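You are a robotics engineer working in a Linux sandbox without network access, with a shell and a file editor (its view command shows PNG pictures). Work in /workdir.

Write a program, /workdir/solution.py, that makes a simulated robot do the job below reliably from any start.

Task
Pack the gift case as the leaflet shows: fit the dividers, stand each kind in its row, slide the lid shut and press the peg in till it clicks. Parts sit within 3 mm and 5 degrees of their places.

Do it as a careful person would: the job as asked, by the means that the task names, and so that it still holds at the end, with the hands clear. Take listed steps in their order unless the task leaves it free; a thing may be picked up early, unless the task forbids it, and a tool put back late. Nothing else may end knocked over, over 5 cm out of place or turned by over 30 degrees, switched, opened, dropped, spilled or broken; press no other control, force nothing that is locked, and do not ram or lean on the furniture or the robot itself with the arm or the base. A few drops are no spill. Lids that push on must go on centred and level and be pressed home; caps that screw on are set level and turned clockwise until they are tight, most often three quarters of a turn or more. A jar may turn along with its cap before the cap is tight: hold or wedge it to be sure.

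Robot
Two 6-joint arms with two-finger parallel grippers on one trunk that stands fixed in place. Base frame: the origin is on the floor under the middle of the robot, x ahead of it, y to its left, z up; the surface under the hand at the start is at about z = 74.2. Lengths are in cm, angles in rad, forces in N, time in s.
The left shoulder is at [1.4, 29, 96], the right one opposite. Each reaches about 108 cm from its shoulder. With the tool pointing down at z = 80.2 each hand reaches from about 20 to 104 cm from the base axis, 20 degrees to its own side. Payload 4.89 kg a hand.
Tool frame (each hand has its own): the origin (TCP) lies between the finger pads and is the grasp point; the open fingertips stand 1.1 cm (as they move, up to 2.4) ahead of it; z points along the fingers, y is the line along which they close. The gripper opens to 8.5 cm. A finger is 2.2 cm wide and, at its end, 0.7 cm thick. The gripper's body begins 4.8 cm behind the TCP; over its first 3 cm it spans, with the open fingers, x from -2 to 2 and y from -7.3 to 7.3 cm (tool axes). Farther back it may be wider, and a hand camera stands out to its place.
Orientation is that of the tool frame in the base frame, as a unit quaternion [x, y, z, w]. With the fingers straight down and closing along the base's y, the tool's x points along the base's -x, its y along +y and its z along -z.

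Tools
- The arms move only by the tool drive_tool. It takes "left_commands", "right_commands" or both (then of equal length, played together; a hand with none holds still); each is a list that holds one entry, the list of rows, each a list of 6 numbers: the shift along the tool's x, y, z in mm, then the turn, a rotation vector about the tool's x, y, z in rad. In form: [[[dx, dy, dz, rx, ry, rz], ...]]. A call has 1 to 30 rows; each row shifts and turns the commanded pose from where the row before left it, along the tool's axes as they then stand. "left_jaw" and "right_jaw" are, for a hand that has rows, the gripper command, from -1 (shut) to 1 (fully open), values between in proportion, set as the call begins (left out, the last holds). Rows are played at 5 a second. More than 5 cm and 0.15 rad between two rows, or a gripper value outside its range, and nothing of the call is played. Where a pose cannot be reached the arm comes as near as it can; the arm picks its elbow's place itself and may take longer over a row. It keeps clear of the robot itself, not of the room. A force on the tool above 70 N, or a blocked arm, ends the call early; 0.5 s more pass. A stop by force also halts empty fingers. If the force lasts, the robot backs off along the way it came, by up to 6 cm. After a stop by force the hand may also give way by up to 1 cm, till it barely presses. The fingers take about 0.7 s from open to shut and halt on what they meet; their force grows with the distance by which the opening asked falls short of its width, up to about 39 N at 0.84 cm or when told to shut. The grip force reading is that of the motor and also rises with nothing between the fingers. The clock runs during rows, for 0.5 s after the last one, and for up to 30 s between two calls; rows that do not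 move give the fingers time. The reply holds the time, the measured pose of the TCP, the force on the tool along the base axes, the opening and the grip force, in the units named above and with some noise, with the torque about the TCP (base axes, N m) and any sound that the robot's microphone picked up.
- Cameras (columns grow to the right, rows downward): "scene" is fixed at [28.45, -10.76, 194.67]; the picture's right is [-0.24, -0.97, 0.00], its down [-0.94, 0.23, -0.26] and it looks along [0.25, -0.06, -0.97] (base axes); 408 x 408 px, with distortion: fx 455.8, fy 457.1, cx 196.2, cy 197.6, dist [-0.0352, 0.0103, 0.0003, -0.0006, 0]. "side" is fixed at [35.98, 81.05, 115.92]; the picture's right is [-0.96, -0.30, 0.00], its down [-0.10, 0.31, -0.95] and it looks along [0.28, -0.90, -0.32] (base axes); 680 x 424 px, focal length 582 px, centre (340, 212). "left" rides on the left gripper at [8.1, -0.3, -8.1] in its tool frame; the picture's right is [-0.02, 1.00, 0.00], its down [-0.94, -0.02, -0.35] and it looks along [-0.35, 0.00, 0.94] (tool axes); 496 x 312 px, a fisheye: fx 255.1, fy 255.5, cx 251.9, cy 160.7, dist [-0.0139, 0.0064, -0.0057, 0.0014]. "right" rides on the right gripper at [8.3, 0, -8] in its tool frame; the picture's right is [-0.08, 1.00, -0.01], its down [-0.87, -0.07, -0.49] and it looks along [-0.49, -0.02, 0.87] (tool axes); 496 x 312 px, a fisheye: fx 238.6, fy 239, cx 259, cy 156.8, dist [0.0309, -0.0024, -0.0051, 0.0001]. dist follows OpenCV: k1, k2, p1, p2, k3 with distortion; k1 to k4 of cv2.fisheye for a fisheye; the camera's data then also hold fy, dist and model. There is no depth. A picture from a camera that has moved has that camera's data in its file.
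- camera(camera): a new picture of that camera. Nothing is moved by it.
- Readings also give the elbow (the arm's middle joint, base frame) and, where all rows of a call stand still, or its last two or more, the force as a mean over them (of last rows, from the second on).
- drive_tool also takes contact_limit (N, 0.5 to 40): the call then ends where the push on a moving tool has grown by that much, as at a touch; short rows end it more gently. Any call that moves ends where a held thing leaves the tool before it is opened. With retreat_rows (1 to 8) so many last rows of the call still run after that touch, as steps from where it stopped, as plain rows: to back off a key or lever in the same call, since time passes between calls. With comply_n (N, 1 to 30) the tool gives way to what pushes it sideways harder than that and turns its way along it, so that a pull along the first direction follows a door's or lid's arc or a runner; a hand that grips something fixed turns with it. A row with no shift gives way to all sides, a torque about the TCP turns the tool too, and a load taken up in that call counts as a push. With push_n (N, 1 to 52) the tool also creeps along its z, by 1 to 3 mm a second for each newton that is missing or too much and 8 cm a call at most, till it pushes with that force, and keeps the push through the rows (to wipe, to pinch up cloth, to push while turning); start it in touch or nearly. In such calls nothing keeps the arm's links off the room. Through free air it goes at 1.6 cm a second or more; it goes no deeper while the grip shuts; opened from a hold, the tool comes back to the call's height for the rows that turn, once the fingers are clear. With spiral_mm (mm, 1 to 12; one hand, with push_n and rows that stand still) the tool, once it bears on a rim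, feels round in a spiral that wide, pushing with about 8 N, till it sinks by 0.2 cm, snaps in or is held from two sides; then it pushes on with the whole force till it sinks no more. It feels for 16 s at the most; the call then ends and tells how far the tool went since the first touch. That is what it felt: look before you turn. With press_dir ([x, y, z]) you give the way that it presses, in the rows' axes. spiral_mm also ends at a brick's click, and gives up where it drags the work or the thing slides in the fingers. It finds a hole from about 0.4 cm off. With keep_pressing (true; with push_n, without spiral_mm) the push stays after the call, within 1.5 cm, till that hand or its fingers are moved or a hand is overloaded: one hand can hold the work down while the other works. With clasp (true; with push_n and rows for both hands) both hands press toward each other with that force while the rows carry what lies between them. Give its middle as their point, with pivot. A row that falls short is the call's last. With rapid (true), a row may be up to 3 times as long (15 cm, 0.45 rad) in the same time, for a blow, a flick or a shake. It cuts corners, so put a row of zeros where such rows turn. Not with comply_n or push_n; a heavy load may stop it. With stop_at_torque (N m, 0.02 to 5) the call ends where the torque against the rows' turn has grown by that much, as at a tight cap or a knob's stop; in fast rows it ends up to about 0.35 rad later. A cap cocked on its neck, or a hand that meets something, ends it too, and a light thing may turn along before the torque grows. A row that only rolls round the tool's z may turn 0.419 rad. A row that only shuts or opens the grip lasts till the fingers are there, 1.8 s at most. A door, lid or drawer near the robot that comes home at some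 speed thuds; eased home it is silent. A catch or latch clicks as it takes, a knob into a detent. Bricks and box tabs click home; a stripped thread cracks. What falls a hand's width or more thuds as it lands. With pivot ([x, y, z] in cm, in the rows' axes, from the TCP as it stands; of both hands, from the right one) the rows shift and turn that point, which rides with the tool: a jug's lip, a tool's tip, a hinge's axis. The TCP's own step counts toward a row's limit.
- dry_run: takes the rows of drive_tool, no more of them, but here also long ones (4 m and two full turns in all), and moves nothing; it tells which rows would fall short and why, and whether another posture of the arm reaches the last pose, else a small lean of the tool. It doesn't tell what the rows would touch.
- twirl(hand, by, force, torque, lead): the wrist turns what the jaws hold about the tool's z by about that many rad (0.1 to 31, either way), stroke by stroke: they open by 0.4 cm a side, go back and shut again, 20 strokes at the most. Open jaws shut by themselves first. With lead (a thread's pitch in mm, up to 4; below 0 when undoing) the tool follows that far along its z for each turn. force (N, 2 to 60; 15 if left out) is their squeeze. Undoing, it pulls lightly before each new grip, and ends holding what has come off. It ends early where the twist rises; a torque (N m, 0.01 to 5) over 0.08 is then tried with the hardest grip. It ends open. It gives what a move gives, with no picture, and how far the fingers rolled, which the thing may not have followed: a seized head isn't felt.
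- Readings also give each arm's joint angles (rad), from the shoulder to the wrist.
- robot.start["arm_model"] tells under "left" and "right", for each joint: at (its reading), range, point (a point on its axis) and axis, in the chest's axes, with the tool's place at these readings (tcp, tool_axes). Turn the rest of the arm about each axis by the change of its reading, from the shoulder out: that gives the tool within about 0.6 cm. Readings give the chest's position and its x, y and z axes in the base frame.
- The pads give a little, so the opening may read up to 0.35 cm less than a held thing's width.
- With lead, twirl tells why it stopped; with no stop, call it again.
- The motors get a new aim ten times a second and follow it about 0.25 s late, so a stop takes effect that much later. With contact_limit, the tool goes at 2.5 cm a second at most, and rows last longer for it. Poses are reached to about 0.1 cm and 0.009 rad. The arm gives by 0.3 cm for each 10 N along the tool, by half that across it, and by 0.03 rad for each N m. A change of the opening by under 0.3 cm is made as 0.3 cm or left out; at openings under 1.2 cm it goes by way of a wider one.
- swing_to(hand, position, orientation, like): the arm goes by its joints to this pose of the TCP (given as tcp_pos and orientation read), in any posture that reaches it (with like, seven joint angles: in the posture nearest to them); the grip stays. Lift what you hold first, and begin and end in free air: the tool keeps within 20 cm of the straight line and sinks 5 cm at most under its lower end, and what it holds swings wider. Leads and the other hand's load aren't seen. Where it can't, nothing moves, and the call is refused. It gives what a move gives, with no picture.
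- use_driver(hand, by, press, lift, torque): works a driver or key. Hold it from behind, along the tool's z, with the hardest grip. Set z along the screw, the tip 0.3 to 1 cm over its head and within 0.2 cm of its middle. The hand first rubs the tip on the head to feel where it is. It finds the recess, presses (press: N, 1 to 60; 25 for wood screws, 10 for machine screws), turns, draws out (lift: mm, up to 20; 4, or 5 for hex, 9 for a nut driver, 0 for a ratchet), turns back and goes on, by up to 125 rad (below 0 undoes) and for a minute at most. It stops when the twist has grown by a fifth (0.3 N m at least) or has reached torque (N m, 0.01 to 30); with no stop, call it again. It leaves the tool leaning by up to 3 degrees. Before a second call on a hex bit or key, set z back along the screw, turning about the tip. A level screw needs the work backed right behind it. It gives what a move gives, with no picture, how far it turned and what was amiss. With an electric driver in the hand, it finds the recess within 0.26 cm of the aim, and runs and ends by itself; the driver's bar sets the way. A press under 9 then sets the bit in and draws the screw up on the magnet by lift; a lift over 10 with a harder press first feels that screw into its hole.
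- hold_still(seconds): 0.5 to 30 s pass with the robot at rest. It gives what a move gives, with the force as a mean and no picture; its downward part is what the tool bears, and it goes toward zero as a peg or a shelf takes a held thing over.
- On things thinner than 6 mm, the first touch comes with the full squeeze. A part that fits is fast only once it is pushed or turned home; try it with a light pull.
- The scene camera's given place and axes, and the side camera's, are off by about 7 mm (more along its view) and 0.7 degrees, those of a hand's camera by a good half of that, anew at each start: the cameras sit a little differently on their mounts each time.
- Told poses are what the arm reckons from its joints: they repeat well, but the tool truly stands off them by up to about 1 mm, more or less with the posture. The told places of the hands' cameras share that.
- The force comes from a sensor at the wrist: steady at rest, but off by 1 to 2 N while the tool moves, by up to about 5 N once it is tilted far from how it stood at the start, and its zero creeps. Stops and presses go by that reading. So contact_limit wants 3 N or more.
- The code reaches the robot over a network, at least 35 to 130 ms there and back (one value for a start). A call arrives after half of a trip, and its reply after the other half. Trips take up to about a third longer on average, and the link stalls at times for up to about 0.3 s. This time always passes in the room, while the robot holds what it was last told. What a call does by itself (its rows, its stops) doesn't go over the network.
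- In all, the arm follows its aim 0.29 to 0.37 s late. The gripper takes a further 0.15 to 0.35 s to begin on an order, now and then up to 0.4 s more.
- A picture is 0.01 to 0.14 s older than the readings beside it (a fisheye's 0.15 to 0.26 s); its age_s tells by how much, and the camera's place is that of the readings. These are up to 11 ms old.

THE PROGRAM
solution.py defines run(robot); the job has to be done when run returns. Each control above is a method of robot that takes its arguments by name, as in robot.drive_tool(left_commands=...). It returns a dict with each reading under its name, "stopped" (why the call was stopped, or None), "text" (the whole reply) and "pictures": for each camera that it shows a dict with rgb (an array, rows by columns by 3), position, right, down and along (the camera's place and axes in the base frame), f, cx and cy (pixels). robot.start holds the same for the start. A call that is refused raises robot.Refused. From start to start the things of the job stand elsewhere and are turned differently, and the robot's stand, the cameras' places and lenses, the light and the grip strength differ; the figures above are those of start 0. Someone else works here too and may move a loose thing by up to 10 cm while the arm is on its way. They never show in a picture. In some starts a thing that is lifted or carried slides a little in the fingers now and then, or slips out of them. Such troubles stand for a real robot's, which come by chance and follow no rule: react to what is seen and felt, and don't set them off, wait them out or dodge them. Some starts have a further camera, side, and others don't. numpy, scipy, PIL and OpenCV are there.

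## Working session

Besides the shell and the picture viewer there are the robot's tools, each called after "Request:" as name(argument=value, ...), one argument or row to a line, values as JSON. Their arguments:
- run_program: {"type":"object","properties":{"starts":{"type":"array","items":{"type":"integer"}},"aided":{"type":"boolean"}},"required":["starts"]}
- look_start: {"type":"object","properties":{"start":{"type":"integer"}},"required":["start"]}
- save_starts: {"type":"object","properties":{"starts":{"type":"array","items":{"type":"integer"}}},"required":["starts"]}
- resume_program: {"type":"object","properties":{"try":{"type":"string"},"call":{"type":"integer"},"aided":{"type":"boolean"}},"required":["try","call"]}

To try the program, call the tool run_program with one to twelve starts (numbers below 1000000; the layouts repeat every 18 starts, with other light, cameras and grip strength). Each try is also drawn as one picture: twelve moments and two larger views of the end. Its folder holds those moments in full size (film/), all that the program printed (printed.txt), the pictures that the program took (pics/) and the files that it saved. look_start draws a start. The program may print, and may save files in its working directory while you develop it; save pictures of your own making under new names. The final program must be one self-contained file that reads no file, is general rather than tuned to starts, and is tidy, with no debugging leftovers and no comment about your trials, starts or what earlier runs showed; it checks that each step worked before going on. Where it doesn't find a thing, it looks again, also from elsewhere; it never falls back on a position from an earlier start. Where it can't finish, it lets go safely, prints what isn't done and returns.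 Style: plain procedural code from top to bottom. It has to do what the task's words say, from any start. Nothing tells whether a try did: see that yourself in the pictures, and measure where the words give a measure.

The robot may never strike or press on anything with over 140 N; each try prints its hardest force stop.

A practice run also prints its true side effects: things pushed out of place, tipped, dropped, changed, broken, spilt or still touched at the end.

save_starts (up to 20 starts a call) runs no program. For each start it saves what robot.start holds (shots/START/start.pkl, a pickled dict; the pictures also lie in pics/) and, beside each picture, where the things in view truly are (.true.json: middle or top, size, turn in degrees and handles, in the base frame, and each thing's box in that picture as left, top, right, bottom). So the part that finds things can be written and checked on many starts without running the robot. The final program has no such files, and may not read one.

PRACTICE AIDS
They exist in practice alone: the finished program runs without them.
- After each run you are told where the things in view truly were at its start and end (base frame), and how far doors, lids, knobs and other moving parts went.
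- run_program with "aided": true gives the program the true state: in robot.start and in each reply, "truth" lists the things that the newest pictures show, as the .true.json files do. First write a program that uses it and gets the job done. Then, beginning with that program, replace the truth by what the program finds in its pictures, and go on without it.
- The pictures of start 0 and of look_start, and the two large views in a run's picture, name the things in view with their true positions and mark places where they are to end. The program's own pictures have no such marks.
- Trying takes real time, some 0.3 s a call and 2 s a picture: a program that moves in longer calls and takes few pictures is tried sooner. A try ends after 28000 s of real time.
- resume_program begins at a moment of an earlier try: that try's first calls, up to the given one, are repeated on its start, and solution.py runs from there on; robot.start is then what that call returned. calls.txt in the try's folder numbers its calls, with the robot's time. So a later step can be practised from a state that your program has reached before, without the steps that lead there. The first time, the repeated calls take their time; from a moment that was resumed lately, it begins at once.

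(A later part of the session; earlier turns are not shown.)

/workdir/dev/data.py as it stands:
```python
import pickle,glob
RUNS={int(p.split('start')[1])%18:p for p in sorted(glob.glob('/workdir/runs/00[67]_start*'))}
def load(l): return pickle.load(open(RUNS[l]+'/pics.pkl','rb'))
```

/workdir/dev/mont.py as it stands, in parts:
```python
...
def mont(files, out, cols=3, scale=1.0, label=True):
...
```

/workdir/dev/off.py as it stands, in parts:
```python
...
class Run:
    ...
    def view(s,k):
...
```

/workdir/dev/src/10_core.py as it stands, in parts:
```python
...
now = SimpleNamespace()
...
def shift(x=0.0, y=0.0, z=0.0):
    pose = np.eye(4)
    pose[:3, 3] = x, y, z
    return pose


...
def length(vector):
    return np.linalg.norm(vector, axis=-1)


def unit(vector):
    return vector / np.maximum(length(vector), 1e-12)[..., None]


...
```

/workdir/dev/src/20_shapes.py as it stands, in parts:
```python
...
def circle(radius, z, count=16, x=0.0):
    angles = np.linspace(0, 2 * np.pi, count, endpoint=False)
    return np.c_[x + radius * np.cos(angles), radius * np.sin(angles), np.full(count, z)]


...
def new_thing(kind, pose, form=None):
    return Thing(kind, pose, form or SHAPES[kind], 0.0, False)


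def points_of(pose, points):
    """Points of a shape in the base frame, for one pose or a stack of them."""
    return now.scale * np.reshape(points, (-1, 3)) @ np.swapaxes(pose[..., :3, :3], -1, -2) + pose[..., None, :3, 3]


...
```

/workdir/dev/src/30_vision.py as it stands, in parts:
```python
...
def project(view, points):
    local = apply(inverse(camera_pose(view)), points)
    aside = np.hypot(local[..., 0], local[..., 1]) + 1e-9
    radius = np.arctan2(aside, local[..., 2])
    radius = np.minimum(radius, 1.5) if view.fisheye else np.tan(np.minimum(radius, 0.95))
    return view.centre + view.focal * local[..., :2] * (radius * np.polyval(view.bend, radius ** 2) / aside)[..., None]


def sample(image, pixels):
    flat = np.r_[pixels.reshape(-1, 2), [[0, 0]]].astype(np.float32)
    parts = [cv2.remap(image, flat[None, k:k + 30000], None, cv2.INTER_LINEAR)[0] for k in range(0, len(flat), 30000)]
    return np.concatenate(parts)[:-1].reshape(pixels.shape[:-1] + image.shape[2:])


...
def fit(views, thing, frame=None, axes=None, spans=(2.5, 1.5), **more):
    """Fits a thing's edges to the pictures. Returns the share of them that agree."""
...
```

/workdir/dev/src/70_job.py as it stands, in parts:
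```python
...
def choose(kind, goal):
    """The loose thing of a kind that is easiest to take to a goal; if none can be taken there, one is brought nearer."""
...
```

Request:
run_program(
  starts=[234,235,236,237,238,240,242,245,248,251],
  aided=true,
)

```text
start 234: the program ran to its end; ended at 1141 s after 627 calls; force stops 0; side effects: yd case paprika1 on the floor; yd case paprika2 was dropped, not set down; yd case lid was dropped, not set down; yd case paprika3 was dropped, not set down; yd case paprika1 was dropped, not set down; picture: runs/019_start234/film.png
truly, at the start (base frame, cm): pine gift case middle [68.7, -19.2, 80.1], turned -174.0 degrees; long divider middle [72.9, 13.4, 77.5], turned 59.0 degrees; short divider middle [79.1, 9.7, 77.5], turned 59.0 degrees; long divider middle [76.0, 11.6, 77.5], turned 59.0 degrees; short divider middle [82.2, 7.8, 77.5], turned 59.0 degrees; small oil bottle middle [56.7, -40.6, 78.7], turned -120.0 degrees; small oil bottle middle [54.6, 10.3, 78.7], turned -176.0 degrees; small oil bottle middle [49.4, -60.1, 78.7], turned -92.0 degrees; small honey jar middle [47.7, -25.6, 78.4], turned 116.0 degrees; small honey jar middle [62.3, -1.0, 78.4], turned -65.0 degrees; small honey jar middle [49.3, 2.5, 78.4], turned -4.0 degrees; round paprika tin middle [62.3, 11.6, 78.4], turned -122.0 degrees; round paprika tin middle [48.4, -8.0, 78.4], turned 81.0 degrees; round paprika tin middle [56.5, 24.1, 78.4], turned -169.0 degrees; sliding lid middle [73.6, -56.2, 75.7], turned 161.0 degrees; red locking peg middle [64.1, -38.5, 75.2], turned -110.0 degrees
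truly, at the end (base frame, cm): pine gift case middle [68.7, -19.2, 80.1], turned -174.0 degrees; long divider middle [68.4, -15.7, 77.7], turned 6.0 degrees; short divider middle [72.7, -18.7, 77.7], turned 100.0 degrees; long divider middle [69.5, -22.5, 77.7], turned 6.0 degrees; short divider middle [65.2, -19.5, 77.7], turned -80.0 degrees; small oil bottle middle [77.1, -25.2, 79.5], turned -164.0 degrees; small oil bottle middle [69.7, -26.0, 79.5], turned 140.0 degrees; small oil bottle middle [62.2, -26.9, 79.5], turned -131.0 degrees; small honey jar middle [76.5, -18.5, 79.3], turned -178.0 degrees; small honey jar middle [69.1, -19.2, 79.3], turned -64.0 degrees; small honey jar middle [61.5, -19.9, 79.3], turned -4.0 degrees; round paprika tin middle [59.5, 9.4, 2.8], turned 65.0 degrees; round paprika tin middle [52.0, -7.2, 78.4], turned 47.0 degrees; round paprika tin middle [67.2, -11.7, 79.3], turned -70.0 degrees; sliding lid middle [61.3, -47.6, 77.0], turned -155.0 degrees; red locking peg middle [60.8, -28.6, 84.8], turned 22.0 degrees

start 235: the program ran to its end; ended at 659 s after 387 calls; force stops 0; side effects: yd case honey2 was dropped, not set down; yd case oil2 was dropped, not set down; yd case paprika2 was dropped, not set down; picture: runs/019_start235/film.png
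truly, at the start (base frame, cm): pine gift case middle [67.5, 7.0, 80.1], turned -90.0 degrees; long divider middle [67.2, 31.4, 77.6], turned 92.0 degrees; short divider middle [74.1, 31.5, 77.6], turned 92.0 degrees; long divider middle [70.7, 31.4, 77.6], turned 92.0 degrees; short divider middle [77.6, 31.6, 77.6], turned 92.0 degrees; small oil bottle middle [45.6, 39.2, 78.7], turned -119.0 degrees; small oil bottle middle [54.0, 36.9, 78.7], turned 7.0 degrees; small oil bottle middle [50.3, -31.8, 78.7], turned 24.0 degrees; small honey jar middle [49.0, -15.6, 78.4], turned 60.0 degrees; small honey jar middle [58.5, -15.0, 78.4], turned -58.0 degrees; small honey jar middle [83.3, 37.7, 78.4], turned 37.0 degrees; round paprika tin middle [84.2, 27.0, 78.4], turned -162.0 degrees; round paprika tin middle [50.7, 4.9, 78.4], turned 23.0 degrees; round paprika tin middle [50.4, 18.4, 78.4], turned 10.0 degrees; sliding lid middle [85.0, -29.9, 75.8], turned 110.0 degrees; red locking peg middle [50.9, -23.2, 75.3], turned -137.0 degrees
truly, at the end (base frame, cm): pine gift case middle [67.5, 7.0, 80.1], turned -90.0 degrees; long divider middle [64.2, 7.1, 77.8], turned 90.0 degrees; short divider middle [67.5, 13.2, 80.8], turned 10.0 degrees; long divider middle [70.8, 7.2, 77.8], turned 91.0 degrees; short divider middle [77.6, 31.7, 77.6], turned 92.0 degrees; small oil bottle middle [45.6, 39.2, 78.7], turned -119.0 degrees; small oil bottle middle [52.8, 33.4, 76.9], turned 71.0 degrees; small oil bottle middle [50.3, -31.8, 78.7], turned 24.0 degrees; small honey jar middle [49.0, -15.6, 78.4], turned 60.0 degrees; small honey jar middle [61.4, -9.6, 76.9], turned 0.0 degrees; small honey jar middle [83.3, 37.7, 78.4], turned 37.0 degrees; round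 paprika tin middle [84.2, 27.0, 78.4], turned -162.0 degrees; round paprika tin middle [46.3, 9.7, 76.9], turned 41.0 degrees; round paprika tin middle [50.4, 18.4, 78.4], turned 10.0 degrees; sliding lid middle [85.0, -29.9, 75.8], turned 110.0 degrees; red locking peg middle [50.9, -23.2, 75.3], turned -137.0 degrees

start 236: the program ran to its end; ended at 577 s after 351 calls; force stops 0; side effects: yd case honey3 was dropped, not set down; yd case oil2 was dropped, not set down; yd case paprika2 was dropped, not set down; picture: runs/019_start236/film.png
truly, at the start (base frame, cm): pine gift case middle [74.2, -7.0, 78.8], turned -90.0 degrees; long divider middle [76.2, 23.9, 76.3], turned 63.0 degrees; short divider middle [82.4, 20.8, 76.3], turned 63.0 degrees; long divider middle [79.3, 22.4, 76.3], turned 63.0 degrees; short divider middle [85.4, 19.2, 76.3], turned 63.0 degrees; small oil bottle middle [68.7, 23.7, 77.5], turned 39.0 degrees; small oil bottle middle [58.2, 27.2, 77.5], turned 169.0 degrees; small oil bottle middle [51.5, -20.1, 77.5], turned -19.0 degrees; small honey jar middle [54.9, -49.7, 77.2], turned -15.0 degrees; small honey jar middle [81.4, 38.9, 77.2], turned -136.0 degrees; small honey jar middle [51.5, -10.2, 77.2], turned 46.0 degrees; round paprika tin middle [64.4, 10.5, 77.2], turned -127.0 degrees; round paprika tin middle [57.9, 4.1, 77.2], turned -92.0 degrees; round paprika tin middle [47.0, -34.0, 77.2], turned -112.0 degrees; sliding lid middle [79.6, -39.8, 74.6], turned 51.0 degrees; red locking peg middle [61.5, -30.7, 74.1], turned 152.0 degrees
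truly, at the end (base frame, cm): pine gift case middle [74.2, -7.0, 78.8], turned -90.0 degrees; long divider middle [73.5, 9.1, 81.0], turned 90.0 degrees; short divider middle [78.8, 16.8, 75.4], turned -52.0 degrees; long divider middle [70.9, -6.8, 76.5], turned 90.0 degrees; short divider middle [87.9, 18.3, 75.5], turned 65.0 degrees; small oil bottle middle [68.6, 23.9, 77.5], turned 37.0 degrees; small oil bottle middle [60.9, 18.7, 75.6], turned 33.0 degrees; small oil bottle middle [51.5, -20.1, 77.5], turned -19.0 degrees; small honey jar middle [54.9, -49.7, 77.2], turned -15.0 degrees; small honey jar middle [81.4, 38.9, 77.2], turned -136.0 degrees; small honey jar middle [51.6, -10.1, 77.2], turned 42.0 degrees; round paprika tin middle [64.4, 10.5, 77.2], turned -127.0 degrees; round paprika tin middle [57.9, 4.2, 77.2], turned -95.0 degrees; round paprika tin middle [47.0, -34.0, 77.2], turned -112.0 degrees; sliding lid middle [79.6, -39.8, 74.6], turned 51.0 degrees; red locking peg middle [61.5, -30.7, 74.1], turned 152.0 degrees

start 237: the program ran to its end; ended at 802 s after 470 calls; force stops 0; side effects: yd case honey1 on the floor; yd case paprika3 was dropped, not set down; yd case honey1 was dropped, not set down; yd case honey3 was dropped, not set down; picture: runs/019_start237/film.png
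truly, at the start (base frame, cm): pine gift case middle [75.8, -2.4, 79.4], turned -83.0 degrees; long divider middle [75.2, 30.5, 76.8], turned 81.0 degrees; short divider middle [82.3, 29.3, 76.8], turned 81.0 degrees; long divider middle [78.8, 29.9, 76.8], turned 81.0 degrees; short divider middle [85.8, 28.8, 76.8], turned 81.0 degrees; small oil bottle middle [57.5, -13.7, 78.0], turned -158.0 degrees; small oil bottle middle [69.3, 32.7, 78.0], turned -5.0 degrees; small oil bottle middle [54.9, -0.5, 78.0], turned 0.0 degrees; small honey jar middle [53.4, 24.4, 77.7], turned -161.0 degrees; small honey jar middle [56.6, -24.3, 77.7], turned -80.0 degrees; small honey jar middle [55.0, 15.6, 77.7], turned 5.0 degrees; round paprika tin middle [52.2, 8.7, 77.7], turned 145.0 degrees; round paprika tin middle [58.4, -35.7, 77.7], turned -34.0 degrees; round paprika tin middle [55.7, 35.1, 77.7], turned -136.0 degrees; sliding lid middle [97.4, -29.3, 75.0], turned -180.0 degrees; red locking peg middle [75.4, -36.1, 74.5], turned -17.0 degrees
truly, at the end (base frame, cm): pine gift case middle [75.8, -2.4, 79.4], turned -83.0 degrees; long divider middle [79.2, -1.7, 77.0], turned 97.0 degrees; short divider middle [75.3, 1.6, 77.0], turned 7.0 degrees; long divider middle [72.4, -2.5, 77.0], turned 97.0 degrees; short divider middle [76.3, -5.8, 77.0], turned 7.0 degrees; small oil bottle middle [83.4, -8.8, 78.8], turned 174.0 degrees; small oil bottle middle [81.6, 6.1, 78.8], turned -3.0 degrees; small oil bottle middle [82.5, -1.4, 78.8], turned -3.0 degrees; small honey jar middle [26.7, -67.0, 2.1], turned 84.0 degrees; small honey jar middle [56.6, -24.3, 77.7], turned -80.0 degrees; small honey jar middle [74.9, 5.4, 78.6], turned -86.0 degrees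; round paprika tin middle [52.2, 8.7, 77.7], turned 145.0 degrees; round paprika tin middle [58.4, -35.7, 77.7], turned -34.0 degrees; round paprika tin middle [68.9, -2.4, 78.6], turned 161.0 degrees; sliding lid middle [97.4, -29.3, 75.0], turned -180.0 degrees; red locking peg middle [75.4, -36.1, 74.5], turned -17.0 degrees

start 238: the program ran to its end; ended at 814 s after 488 calls; force stops 0; side effects: yd case lid was dropped, not set down; yd case honey1 was dropped, not set down; yd case honey2 was dropped, not set down; yd case paprika3 was dropped, not set down; yd case peg was dropped, not set down; picture: runs/019_start238/film.png
truly, at the start (base frame, cm): pine gift case middle [73.3, 9.8, 79.5], turned -86.0 degrees; long divider middle [74.5, 38.7, 77.2], turned 133.0 degrees; short divider middle [79.2, 43.1, 77.2], turned 133.0 degrees; long divider middle [76.9, 40.9, 77.2], turned 133.0 degrees; short divider middle [81.6, 45.3, 77.2], turned 133.0 degrees; small oil bottle middle [55.3, 2.7, 78.2], turned 83.0 degrees; small oil bottle middle [50.7, 24.3, 78.2], turned -67.0 degrees; small oil bottle middle [66.8, -13.8, 78.2], turned 171.0 degrees; small honey jar middle [49.5, 40.6, 78.0], turned 161.0 degrees; small honey jar middle [58.4, -20.6, 78.0], turned -5.0 degrees; small honey jar middle [87.5, 12.3, 78.0], turned 115.0 degrees; round paprika tin middle [53.9, 33.6, 78.0], turned 12.0 degrees; round paprika tin middle [89.5, 2.3, 78.0], turned 79.0 degrees; round paprika tin middle [55.2, -4.3, 78.0], turned 119.0 degrees; sliding lid middle [89.2, -22.9, 75.6], turned -73.0 degrees; red locking peg middle [70.6, -35.2, 75.1], turned -166.0 degrees
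truly, at the end (base frame, cm): pine gift case middle [73.3, 9.8, 79.5], turned -86.0 degrees; long divider middle [70.1, 9.8, 77.4], turned 94.0 degrees; short divider middle [73.0, 13.4, 77.4], turned -177.0 degrees; long divider middle [76.3, 10.2, 77.4], turned 94.0 degrees; short divider middle [73.4, 6.7, 77.4], turned -177.0 degrees; small oil bottle middle [80.0, 3.7, 79.0], turned 10.0 degrees; small oil bottle middle [79.1, 17.0, 79.0], turned -28.0 degrees; small oil bottle middle [79.5, 10.3, 79.0], turned -161.0 degrees; small honey jar middle [61.4, 28.4, 76.5], turned -124.0 degrees; small honey jar middle [72.9, 16.7, 78.8], turned -66.0 degrees; small honey jar middle [87.5, 12.3, 78.0], turned 115.0 degrees; round paprika tin middle [53.9, 33.6, 78.0], turned 12.0 degrees; round paprika tin middle [89.5, 2.3, 78.0], turned 79.0 degrees; round paprika tin middle [67.0, 9.7, 78.8], turned 113.0 degrees; sliding lid middle [88.8, -22.7, 75.6], turned -73.0 degrees; red locking peg middle [72.3, -16.3, 76.0], turned 50.0 degrees

start 240: the program ran to its end; ended at 334 s after 168 calls; force stops 0; side effects: none; picture: runs/019_start240/film.png
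truly, at the start (base frame, cm): pine gift case middle [74.1, -5.0, 79.4], turned -97.0 degrees; long divider middle [76.6, 21.9, 77.0], turned 68.0 degrees; short divider middle [82.9, 19.4, 77.0], turned 68.0 degrees; long divider middle [79.7, 20.7, 77.0], turned 68.0 degrees; short divider middle [86.1, 18.2, 77.0], turned 68.0 degrees; small oil bottle middle [53.2, -17.1, 78.1], turned 135.0 degrees; small oil bottle middle [58.6, 23.4, 78.1], turned -142.0 degrees; small oil bottle middle [58.9, -47.4, 78.1], turned -151.0 degrees; small honey jar middle [54.2, 3.5, 77.8], turned -13.0 degrees; small honey jar middle [54.2, -9.8, 77.8], turned 13.0 degrees; small honey jar middle [57.4, -29.7, 77.8], turned 29.0 degrees; round paprika tin middle [67.1, 21.8, 77.8], turned -125.0 degrees; round paprika tin middle [62.6, 11.7, 77.8], turned 108.0 degrees; round paprika tin middle [68.1, 36.0, 77.8], turned 152.0 degrees; sliding lid middle [89.0, -34.6, 75.3], turned 178.0 degrees; red locking peg middle [71.8, -34.6, 74.8], turned -21.0 degrees
truly, at the end (base frame, cm): pine gift case middle [74.1, -5.0, 79.4], turned -97.0 degrees; long divider middle [70.9, -4.2, 77.2], turned 83.0 degrees; short divider middle [82.9, 19.4, 77.0], turned 68.0 degrees; long divider middle [79.7, 20.7, 77.0], turned 68.0 degrees; short divider middle [86.1, 18.2, 77.0], turned 68.0 degrees; small oil bottle middle [53.2, -17.1, 78.1], turned 135.0 degrees; small oil bottle middle [58.6, 23.4, 78.1], turned -142.0 degrees; small oil bottle middle [58.9, -47.4, 78.1], turned -151.0 degrees; small honey jar middle [54.2, 3.5, 77.8], turned -13.0 degrees; small honey jar middle [54.2, -9.8, 77.8], turned 13.0 degrees; small honey jar middle [57.4, -29.7, 77.8], turned 29.0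 degrees; round paprika tin middle [67.1, 21.8, 77.8], turned -125.0 degrees; round paprika tin middle [62.6, 11.7, 77.8], turned 108.0 degrees; round paprika tin middle [68.1, 36.0, 77.8], turned 152.0 degrees; sliding lid middle [89.0, -34.6, 75.3], turned 178.0 degrees; red locking peg middle [71.8, -34.6, 74.8], turned -21.0 degrees
e %s to its place" % thing.kind)
<run_path>.Trouble: no hand can take the long divider to its place

start 242: the program ran to its end; ended at 763 s after 440 calls; force stops 0; side effects: yd case honey2 was dropped, not set down; yd case paprika3 was dropped, not set down; yd case oil3 was dropped, not set down; yd case lid was dropped, not set down; picture: runs/019_start242/film.png
truly, at the start (base frame, cm): pine gift case middle [67.1, 0.6, 78.8], turned -99.0 degrees; long divider middle [72.5, 28.5, 76.5], turned 82.0 degrees; short divider middle [78.8, 27.6, 76.5], turned 82.0 degrees; long divider middle [75.7, 28.0, 76.5], turned 82.0 degrees; short divider middle [82.0, 27.1, 76.5], turned 82.0 degrees; small oil bottle middle [51.0, 27.3, 77.6], turned 9.0 degrees; small oil bottle middle [50.8, 3.6, 77.6], turned -24.0 degrees; small oil bottle middle [57.5, 41.2, 77.6], turned -11.0 degrees; small honey jar middle [48.3, -20.2, 77.3], turned -140.0 degrees; small honey jar middle [58.9, 18.4, 77.3], turned 104.0 degrees; small honey jar middle [59.4, 30.8, 77.3], turned 155.0 degrees; round paprika tin middle [42.8, -36.2, 77.3], turned -147.0 degrees; round paprika tin middle [85.9, 5.7, 77.3], turned 4.0 degrees; round paprika tin middle [46.3, -27.5, 77.3], turned -175.0 degrees; sliding lid middle [75.0, -41.2, 74.9], turned -63.0 degrees; red locking peg middle [53.2, -31.2, 74.5], turned -9.0 degrees
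truly, at the end (base frame, cm): pine gift case middle [67.1, 0.6, 78.8], turned -99.0 degrees; long divider middle [64.1, 1.3, 76.7], turned 81.0 degrees; short divider middle [67.7, 4.1, 76.7], turned -9.0 degrees; long divider middle [70.1, 0.4, 76.7], turned 81.0 degrees; short divider middle [66.6, -2.5, 76.7], turned -9.0 degrees; small oil bottle middle [74.1, 6.4, 78.3], turned 50.0 degrees; small oil bottle middle [72.1, -6.7, 78.3], turned -79.0 degrees; small oil bottle middle [66.5, 22.2, 75.9], turned 13.0 degrees; small honey jar middle [48.3, -20.2, 77.3], turned -140.0 degrees; small honey jar middle [61.7, 17.0, 77.3], turned 93.0 degrees; small honey jar middle [59.4, 30.8, 77.3], turned 155.0 degrees; round paprika tin middle [42.8, -36.2, 77.3], turned -147.0 degrees; round paprika tin middle [85.9, 5.7, 77.3], turned 4.0 degrees; round paprika tin middle [55.0, -11.9, 77.3], turned 153.0 degrees; sliding lid middle [73.6, -38.6, 74.9], turned -68.0 degrees; red locking peg middle [53.2, -31.2, 74.5], turned -9.0 degrees

start 245: the program ran to its end; ended at 577 s after 357 calls; force stops 0; side effects: yd case paprika1 was dropped, not set down; yd case oil1 was dropped, not set down; yd case honey3 was dropped, not set down; picture: runs/019_start245/film.png
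truly, at the start (base frame, cm): pine gift case middle [69.0, 1.1, 79.8], turned -80.0 degrees; long divider middle [72.4, 34.0, 77.4], turned 88.0 degrees; short divider middle [79.2, 33.7, 77.4], turned 88.0 degrees; long divider middle [75.8, 33.8, 77.4], turned -92.0 degrees; short divider middle [82.5, 33.6, 77.4], turned 88.0 degrees; small oil bottle middle [51.3, 14.4, 78.4], turned 35.0 degrees; small oil bottle middle [51.2, 40.4, 78.4], turned -84.0 degrees; small oil bottle middle [59.8, -31.8, 78.4], turned -160.0 degrees; small honey jar middle [84.1, 14.6, 78.2], turned -18.0 degrees; small honey jar middle [71.9, -42.8, 78.2], turned 39.0 degrees; small honey jar middle [55.0, 26.8, 78.2], turned 60.0 degrees; round paprika tin middle [64.3, 19.3, 78.2], turned 37.0 degrees; round paprika tin middle [54.7, -15.6, 78.2], turned 123.0 degrees; round paprika tin middle [57.9, -23.8, 78.2], turned -135.0 degrees; sliding lid middle [99.8, -22.4, 75.7], turned -73.0 degrees; red locking peg middle [68.1, -18.3, 75.2], turned -33.0 degrees
truly, at the end (base frame, cm): pine gift case middle [69.0, 1.0, 79.8], turned -80.0 degrees; long divider middle [65.8, 0.7, 77.6], turned 100.0 degrees; short divider middle [79.0, 33.1, 77.4], turned 88.0 degrees; long divider middle [71.6, 24.2, 76.0], turned -72.0 degrees; short divider middle [80.3, 29.0, 78.2], turned 83.0 degrees; small oil bottle middle [51.2, 14.4, 78.5], turned 34.0 degrees; small oil bottle middle [51.2, 40.4, 78.4], turned -84.0 degrees; small oil bottle middle [59.8, -31.8, 78.4], turned -160.0 degrees; small honey jar middle [84.1, 14.6, 78.2], turned -18.0 degrees; small honey jar middle [71.9, -42.8, 78.2], turned 39.0 degrees; small honey jar middle [55.0, 26.7, 78.2], turned 55.0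 degrees; round paprika tin middle [70.0, 15.9, 77.0], turned 80.0 degrees; round paprika tin middle [54.7, -15.6, 78.2], turned 123.0 degrees; round paprika tin middle [57.9, -23.8, 78.2], turned -135.0 degrees; sliding lid middle [99.8, -22.4, 75.7], turned -73.0 degrees; red locking peg middle [68.1, -18.3, 75.2], turned -33.0 degrees

start 248: the program ran to its end; ended at 630 s after 358 calls; force stops 0; side effects: yd case honey2 was dropped, not set down; yd case lid was dropped, not set down; yd case oil3 was dropped, not set down; picture: runs/019_start248/film.png
truly, at the start (base frame, cm): pine gift case middle [64.7, 5.8, 79.0], turned -108.0 degrees; long divider middle [72.2, 32.6, 76.5], turned 63.0 degrees; short divider middle [78.3, 29.5, 76.5], turned 63.0 degrees; long divider middle [75.2, 31.1, 76.5], turned 63.0 degrees; short divider middle [81.3, 28.0, 76.5], turned 63.0 degrees; small oil bottle middle [47.5, 3.3, 77.6], turned 173.0 degrees; small oil bottle middle [47.7, -32.0, 77.6], turned 130.0 degrees; small oil bottle middle [57.8, -15.4, 77.6], turned 35.0 degrees; small honey jar middle [60.3, 32.0, 77.4], turned -120.0 degrees; small honey jar middle [53.7, -25.5, 77.4], turned -21.0 degrees; small honey jar middle [50.7, 25.0, 77.4], turned -42.0 degrees; round paprika tin middle [61.1, 25.4, 77.4], turned 78.0 degrees; round paprika tin middle [82.1, 5.2, 77.4], turned -145.0 degrees; round paprika tin middle [49.9, 34.1, 77.4], turned -96.0 degrees; sliding lid middle [82.4, -27.2, 74.8], turned 98.0 degrees; red locking peg middle [67.9, -31.6, 74.3], turned -20.0 degrees
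truly, at the end (base frame, cm): pine gift case middle [64.8, 5.8, 79.0], turned -108.0 degrees; long divider middle [61.8, 7.1, 76.7], turned 72.0 degrees; short divider middle [66.0, 9.4, 76.7], turned -18.0 degrees; long divider middle [68.0, 5.0, 76.7], turned 72.0 degrees; short divider middle [63.7, 2.7, 76.7], turned -18.0 degrees; small oil bottle middle [47.5, 3.3, 77.6], turned 173.0 degrees; small oil bottle middle [47.7, -32.0, 77.6], turned 130.0 degrees; small oil bottle middle [73.3, 10.8, 78.4], turned 68.0 degrees; small honey jar middle [60.3, 32.0, 77.4], turned -120.0 degrees; small honey jar middle [53.8, -25.4, 77.4], turned -22.0 degrees; small honey jar middle [50.7, 25.0, 77.4], turned -42.0 degrees; round paprika tin middle [61.1, 25.4, 77.4], turned 78.0 degrees; round paprika tin middle [82.1, 5.2, 77.4], turned -145.0 degrees; round paprika tin middle [53.8, 41.3, 77.4], turned -100.0 degrees; sliding lid middle [78.2, -25.6, 74.8], turned 124.0 degrees; red locking peg middle [67.9, -31.6, 74.3], turned -20.0 degrees

start 251: the program ran to its end; ended at 918 s after 540 calls; force stops 0; side effects: yd case lid was dropped, not set down; yd case paprika1 was dropped, not set down; yd case honey2 was dropped, not set down; picture: runs/019_start251/film.png
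truly, at the start (base frame, cm): pine gift case middle [61.0, 14.5, 79.9], turned -71.0 degrees; long divider middle [59.5, 39.6, 77.5], turned 108.0 degrees; short divider middle [65.5, 42.3, 77.5], turned 108.0 degrees; long divider middle [62.7, 40.7, 77.5], turned 108.0 degrees; short divider middle [69.0, 42.7, 77.5], turned 108.0 degrees; small oil bottle middle [50.6, 31.4, 78.5], turned -163.0 degrees; small oil bottle middle [63.7, -6.4, 78.5], turned 174.0 degrees; small oil bottle middle [37.9, 51.6, 78.5], turned -43.0 degrees; small honey jar middle [48.8, -0.2, 78.3], turned -8.0 degrees; small honey jar middle [62.8, -28.2, 78.3], turned 8.0 degrees; small honey jar middle [46.3, 9.7, 78.3], turned 32.0 degrees; round paprika tin middle [59.4, 60.2, 78.3], turned 6.0 degrees; round paprika tin middle [76.4, 43.1, 78.3], turned -156.0 degrees; round paprika tin middle [45.7, 40.1, 78.3], turned 78.0 degrees; sliding lid middle [95.3, -2.5, 75.8], turned -9.0 degrees; red locking peg middle [57.1, -12.9, 75.3], turned -101.0 degrees
truly, at the end (base frame, cm): pine gift case middle [61.0, 14.5, 79.9], turned -71.0 degrees; long divider middle [57.9, 13.7, 77.7], turned 108.0 degrees; short divider middle [59.9, 18.0, 77.7], turned -161.0 degrees; long divider middle [63.9, 15.7, 77.7], turned 108.0 degrees; short divider middle [62.0, 11.4, 77.7], turned -161.0 degrees; small oil bottle middle [64.7, 23.4, 79.3], turned -124.0 degrees; small oil bottle middle [66.9, 16.7, 79.3], turned -158.0 degrees; small oil bottle middle [69.1, 10.3, 79.3], turned -124.0 degrees; small honey jar middle [63.1, 8.2, 79.1], turned -50.0 degrees; small honey jar middle [60.9, 14.7, 79.1], turned 10.0 degrees; small honey jar middle [58.8, 21.3, 79.1], turned -34.0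 degrees; round paprika tin middle [53.3, 41.9, 76.8], turned 52.0 degrees; round paprika tin middle [58.3, 20.1, 85.2], turned 92.0 degrees; round paprika tin middle [45.2, 40.2, 78.3], turned 83.0 degrees; sliding lid middle [95.3, -2.5, 75.8], turned -9.0 degrees; red locking peg middle [81.5, -4.6, 76.2], turned 2.0 degrees
```

```bash
cd /workdir; for s in 234 235 236 237 238 242 245 248 251; do grep -H "FELL" runs/019_start$s/log.txt | sed 's/runs.019_start//; s/.log.txt: *[0-9.]* FELL//'; done; grep -v "locate [bjt]" runs/019_start240/log.txt | sed -n '5,16p' | cut -c1-150
```

```text
234 tin n 10 PICS 70 74 moved 26.88 case [  6.27 -28.08 -68.24] tilt 89
234 tin n 10 PICS 78 82 moved 1.30 case [ 0.97 -7.29  4.85] tilt 0
234 tin n 10 PICS 86 90 moved 7.00 case [ 14.99 -13.02   3.99] tilt 0
234 peg n 10 PICS 94 98 moved 8.59 case [ 8.58  8.27 10.1 ] tilt 105
234 lid n 10 PICS 102 106 moved 19.11 case [10.01 26.27  2.65] tilt 6
235 short divider n 2 PICS 41 45 moved 2.45 case [-5.83 -0.01  6.33] tilt 88
235 bottle n 2 PICS 49 53 moved 19.94 case [-26.   -14.41   2.46] tilt 90
235 jar n 2 PICS 57 61 moved 12.57 case [16.74 -6.27  2.46] tilt 90
235 tin n 2 PICS 65 69 moved 11.31 case [ -2.54 -21.07   2.46] tilt 89
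236 long divider n 1 PICS 27 31 moved 16.40 case [-15.15  -0.91   8.03] tilt 92
236 short divider n 1 PICS 35 39 moved 13.42 case [-22.32   4.82   4.73] tilt 92
236 short divider n 1 PICS 43 47 moved 12.99 case [-24.87  13.83   2.33] tilt 91
236 bottle n 1 PICS 51 55 moved 22.30 case [-25.4  -13.16   2.43] tilt 90
236 jar n 1 PICS 59 63 moved 7.42 case [  3.35 -22.59   4.03] tilt 0
236 tin n 1 PICS 67 71 moved 7.01 case [-10.92 -16.23   4.03] tilt 0
237 jar n 7 PICS 57 61 moved 0.07 case [-7.29  0.01  4.86] tilt 0
237 tin n 7 PICS 65 69 moved 0.56 case [-0.53 -6.6   4.86] tilt 0
237 jar n 7 PICS 73 77 moved 88.53 case [ 56.28 -54.23 -68.64] tilt 90
238 jar n 7 PICS 53 57 moved 0.13 case [-7.07  0.02  4.96] tilt 0
238 tin n 7 PICS 61 65 moved 0.13 case [-0.02 -6.7   4.96] tilt 0
238 jar n 7 PICS 69 73 moved 9.13 case [-20.23 -11.43   2.51] tilt 90
238 peg n 7 PICS 77 81 moved 5.20 case [27.92 -2.76  1.98] tilt 180
238 lid n 7 PICS 85 90 moved 12.77 case [35.78 14.33  1.55] tilt 0
242 bottle n 6 PICS 49 53 moved 23.22 case [-22.72  -4.17   2.45] tilt 90
242 tin n 6 PICS 57 61 moved 15.01 case [ 15.62 -10.89   3.97] tilt 0
242 jar n 6 PICS 65 69 moved 13.27 case [-16.38  -8.45   3.97] tilt 0
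242 lid n 6 PICS 73 77 moved 12.16 case [41.12 13.37  1.37] tilt 0
245 long divider n 0 PICS 22 26 moved 1.00 case [ 0.1  -3.29  3.36] tilt 0
245 long divider n 0 PICS 30 34 moved 7.80 case [-22.31   6.46   1.63] tilt 92
245 short divider n 0 PICS 38 42 moved 9.41 case [-29.9   15.89   3.15] tilt 0
245 short divider n 0 PICS 46 50 moved 14.69 case [-25.58  16.35   3.97] tilt 40
245 bottle n 0 PICS 54 58 moved 11.36 case [-16.25 -15.41   4.27] tilt 0
245 jar n 0 PICS 62 66 moved 13.38 case [-27.87  -9.38   3.97] tilt 0
245 tin n 0 PICS 70 74 moved 12.15 case [-14.34   3.67   2.75] tilt 83
248 bottle n 4 PICS 45 49 moved 0.55 case [-7.2   6.57  5.07] tilt 0
248 jar n 4 PICS 55 59 moved 12.58 case [33.51 -0.57  4.06] tilt 0
248 lid n 4 PICS 63 67 moved 4.06 case [25.98 22.77  1.45] tilt 0
251 jar n 9 PICS 61 65 moved 0.12 case [ 0.07 -0.02  4.83] tilt 0
251 tin n 9 PICS 69 73 moved 8.15 case [-6.11 -0.79 11.17] tilt 90
251 tin n 9 PICS 77 81 moved 19.08 case [-29.24   1.51   2.44] tilt 89
251 peg n 9 PICS 85 89 moved 22.59 case [27.06 16.01  0.99] tilt 95
251 lid n 9 PICS 93 97 moved 10.69 case [28.41 28.17  1.4 ] tilt 0
 149.9 FETCH long divider [76.56 21.87]
 155.9   locate long divider left pic 19 True 1.93 err [-0.06 -0.02  0.04] yaw 0.4 tilt 0.0/0
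 162.8   locate long divider left pic 20 True 1.82 err [-0.06 -0.02  0.04] yaw 0.4 tilt 0.0/0
 169.6  fetched long divider left cost 1.17 w 0.30 0.27 slack 1.40 hold [-0.99  0.    5.08] lean 0.00
 175.7   brought pic 21 err [-0.06 -0.08  0.08] yaw 0.1 tilt 0.0/0
 184.8    touch [-0.3  0.4 -0.1] [70.8  -5.34 79.82]
 188.0   lower -0.02 [-0.3  0.4 -0.1] [-0.06 -0.04  0.  ]
 197.8   case left pic 22 0.97 err [0.01 0.04 0.08] yaw 0.2 tilt 0.0/0
 197.8   locate long divider left pic 22 True 0.59 err [-1.3  -0.01  0.03] yaw 1.1 tilt 0.0/0
 197.8 PLACED long divider 1.30
 197.8 FETCH long divider [69.6  -4.21]
 197.8 !! TROUBLE no hand can take the long divider to its place (pic 22)
```

```bash
cd /workdir && cat > /tmp/t.py <<'EOF'
exec(open('/workdir/dev/off.py').read())
ims=[]
for s,ks in [(235,(41,43,51)),(236,(27,29,37)),(245,(32,48,72)),(251,(69,72)),(234,(96,))]:
    R=Run('019_start%d'%s); ims+=[R.files[k] for k in ks]
mont(ims,'v/a.png',4,1,False)
EOF
python3 /tmp/t.py
```

```text
(no output)
```

View /workdir/v/a.png

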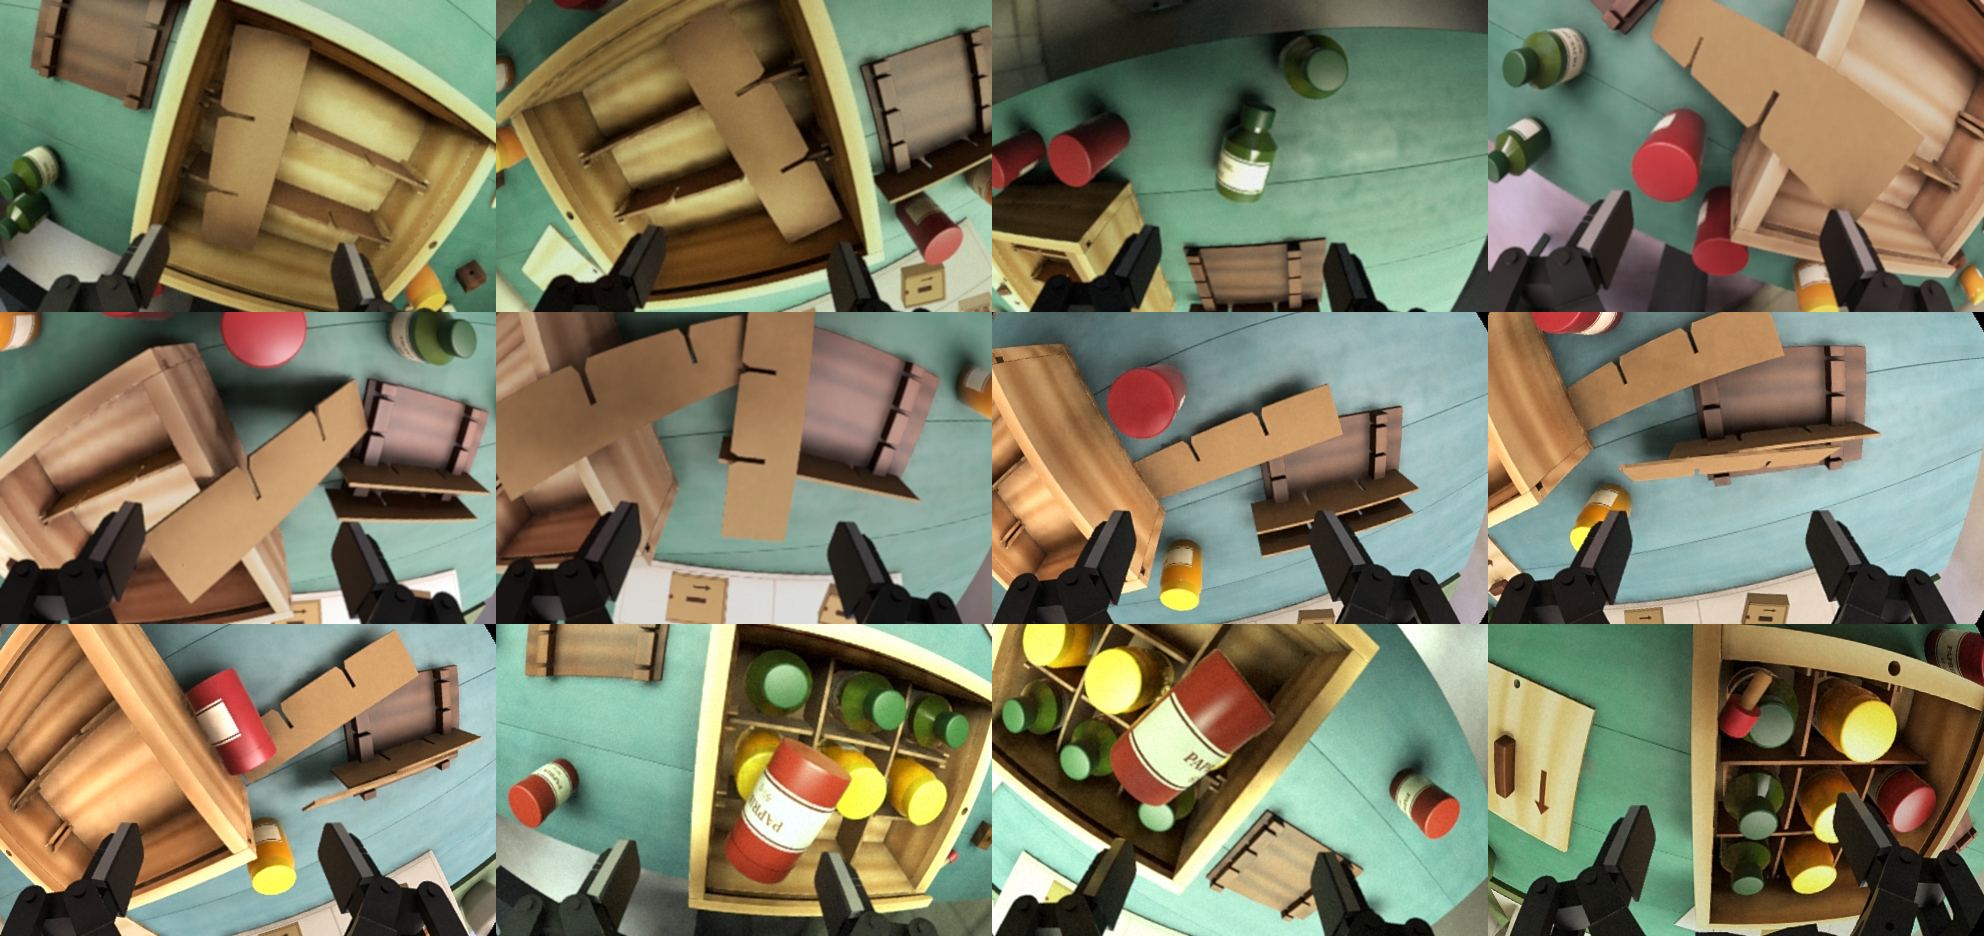

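```bash
cd /workdir && cat > /tmp/t.py <<'EOF'
exec(open('/workdir/dev/off.py').read())
ims=[]
for s,k0,kind in [(234,86,'tin'),(236,67,'tin'),(242,57,'tin'),(236,59,'jar'),(242,65,'jar'),(245,54,'bottle')]:
    R=Run('019_start%d'%s); vs=[R.view(k) for k in range(k0,k0+5)]; c0=np.mean([v.told[:3,3] for v in vs],0)
    u=min([u for u in R.truth if kind in u['name']],key=lambda u:length((c0-u['centre'])[:2]))
    t=new_thing(kind,shift(*u['centre'][:2],now.table)); fit(vs,t)
    P=np.array([circle(2.43,z,200) for z in np.arange(9,-1,-.05)]); Q=points_of(t.pose,P).reshape(P.shape)
    w=np.array([unit(v.told[:3,3]-Q[100])[:,:2]*P[100,:,:2] for v in vs]).sum(-1).argmax(0)
    im=np.choose(w[None,:,None],[sample(v.rgb,project(v,Q)) for v in vs])[...,::-1].astype(np.uint8).copy(); im[::20,:6]=255; ims.append(im)
mont(ims,'v/a.png',6,1.5)
EOF
python3 /tmp/t.py
```

```text
(no output)
```

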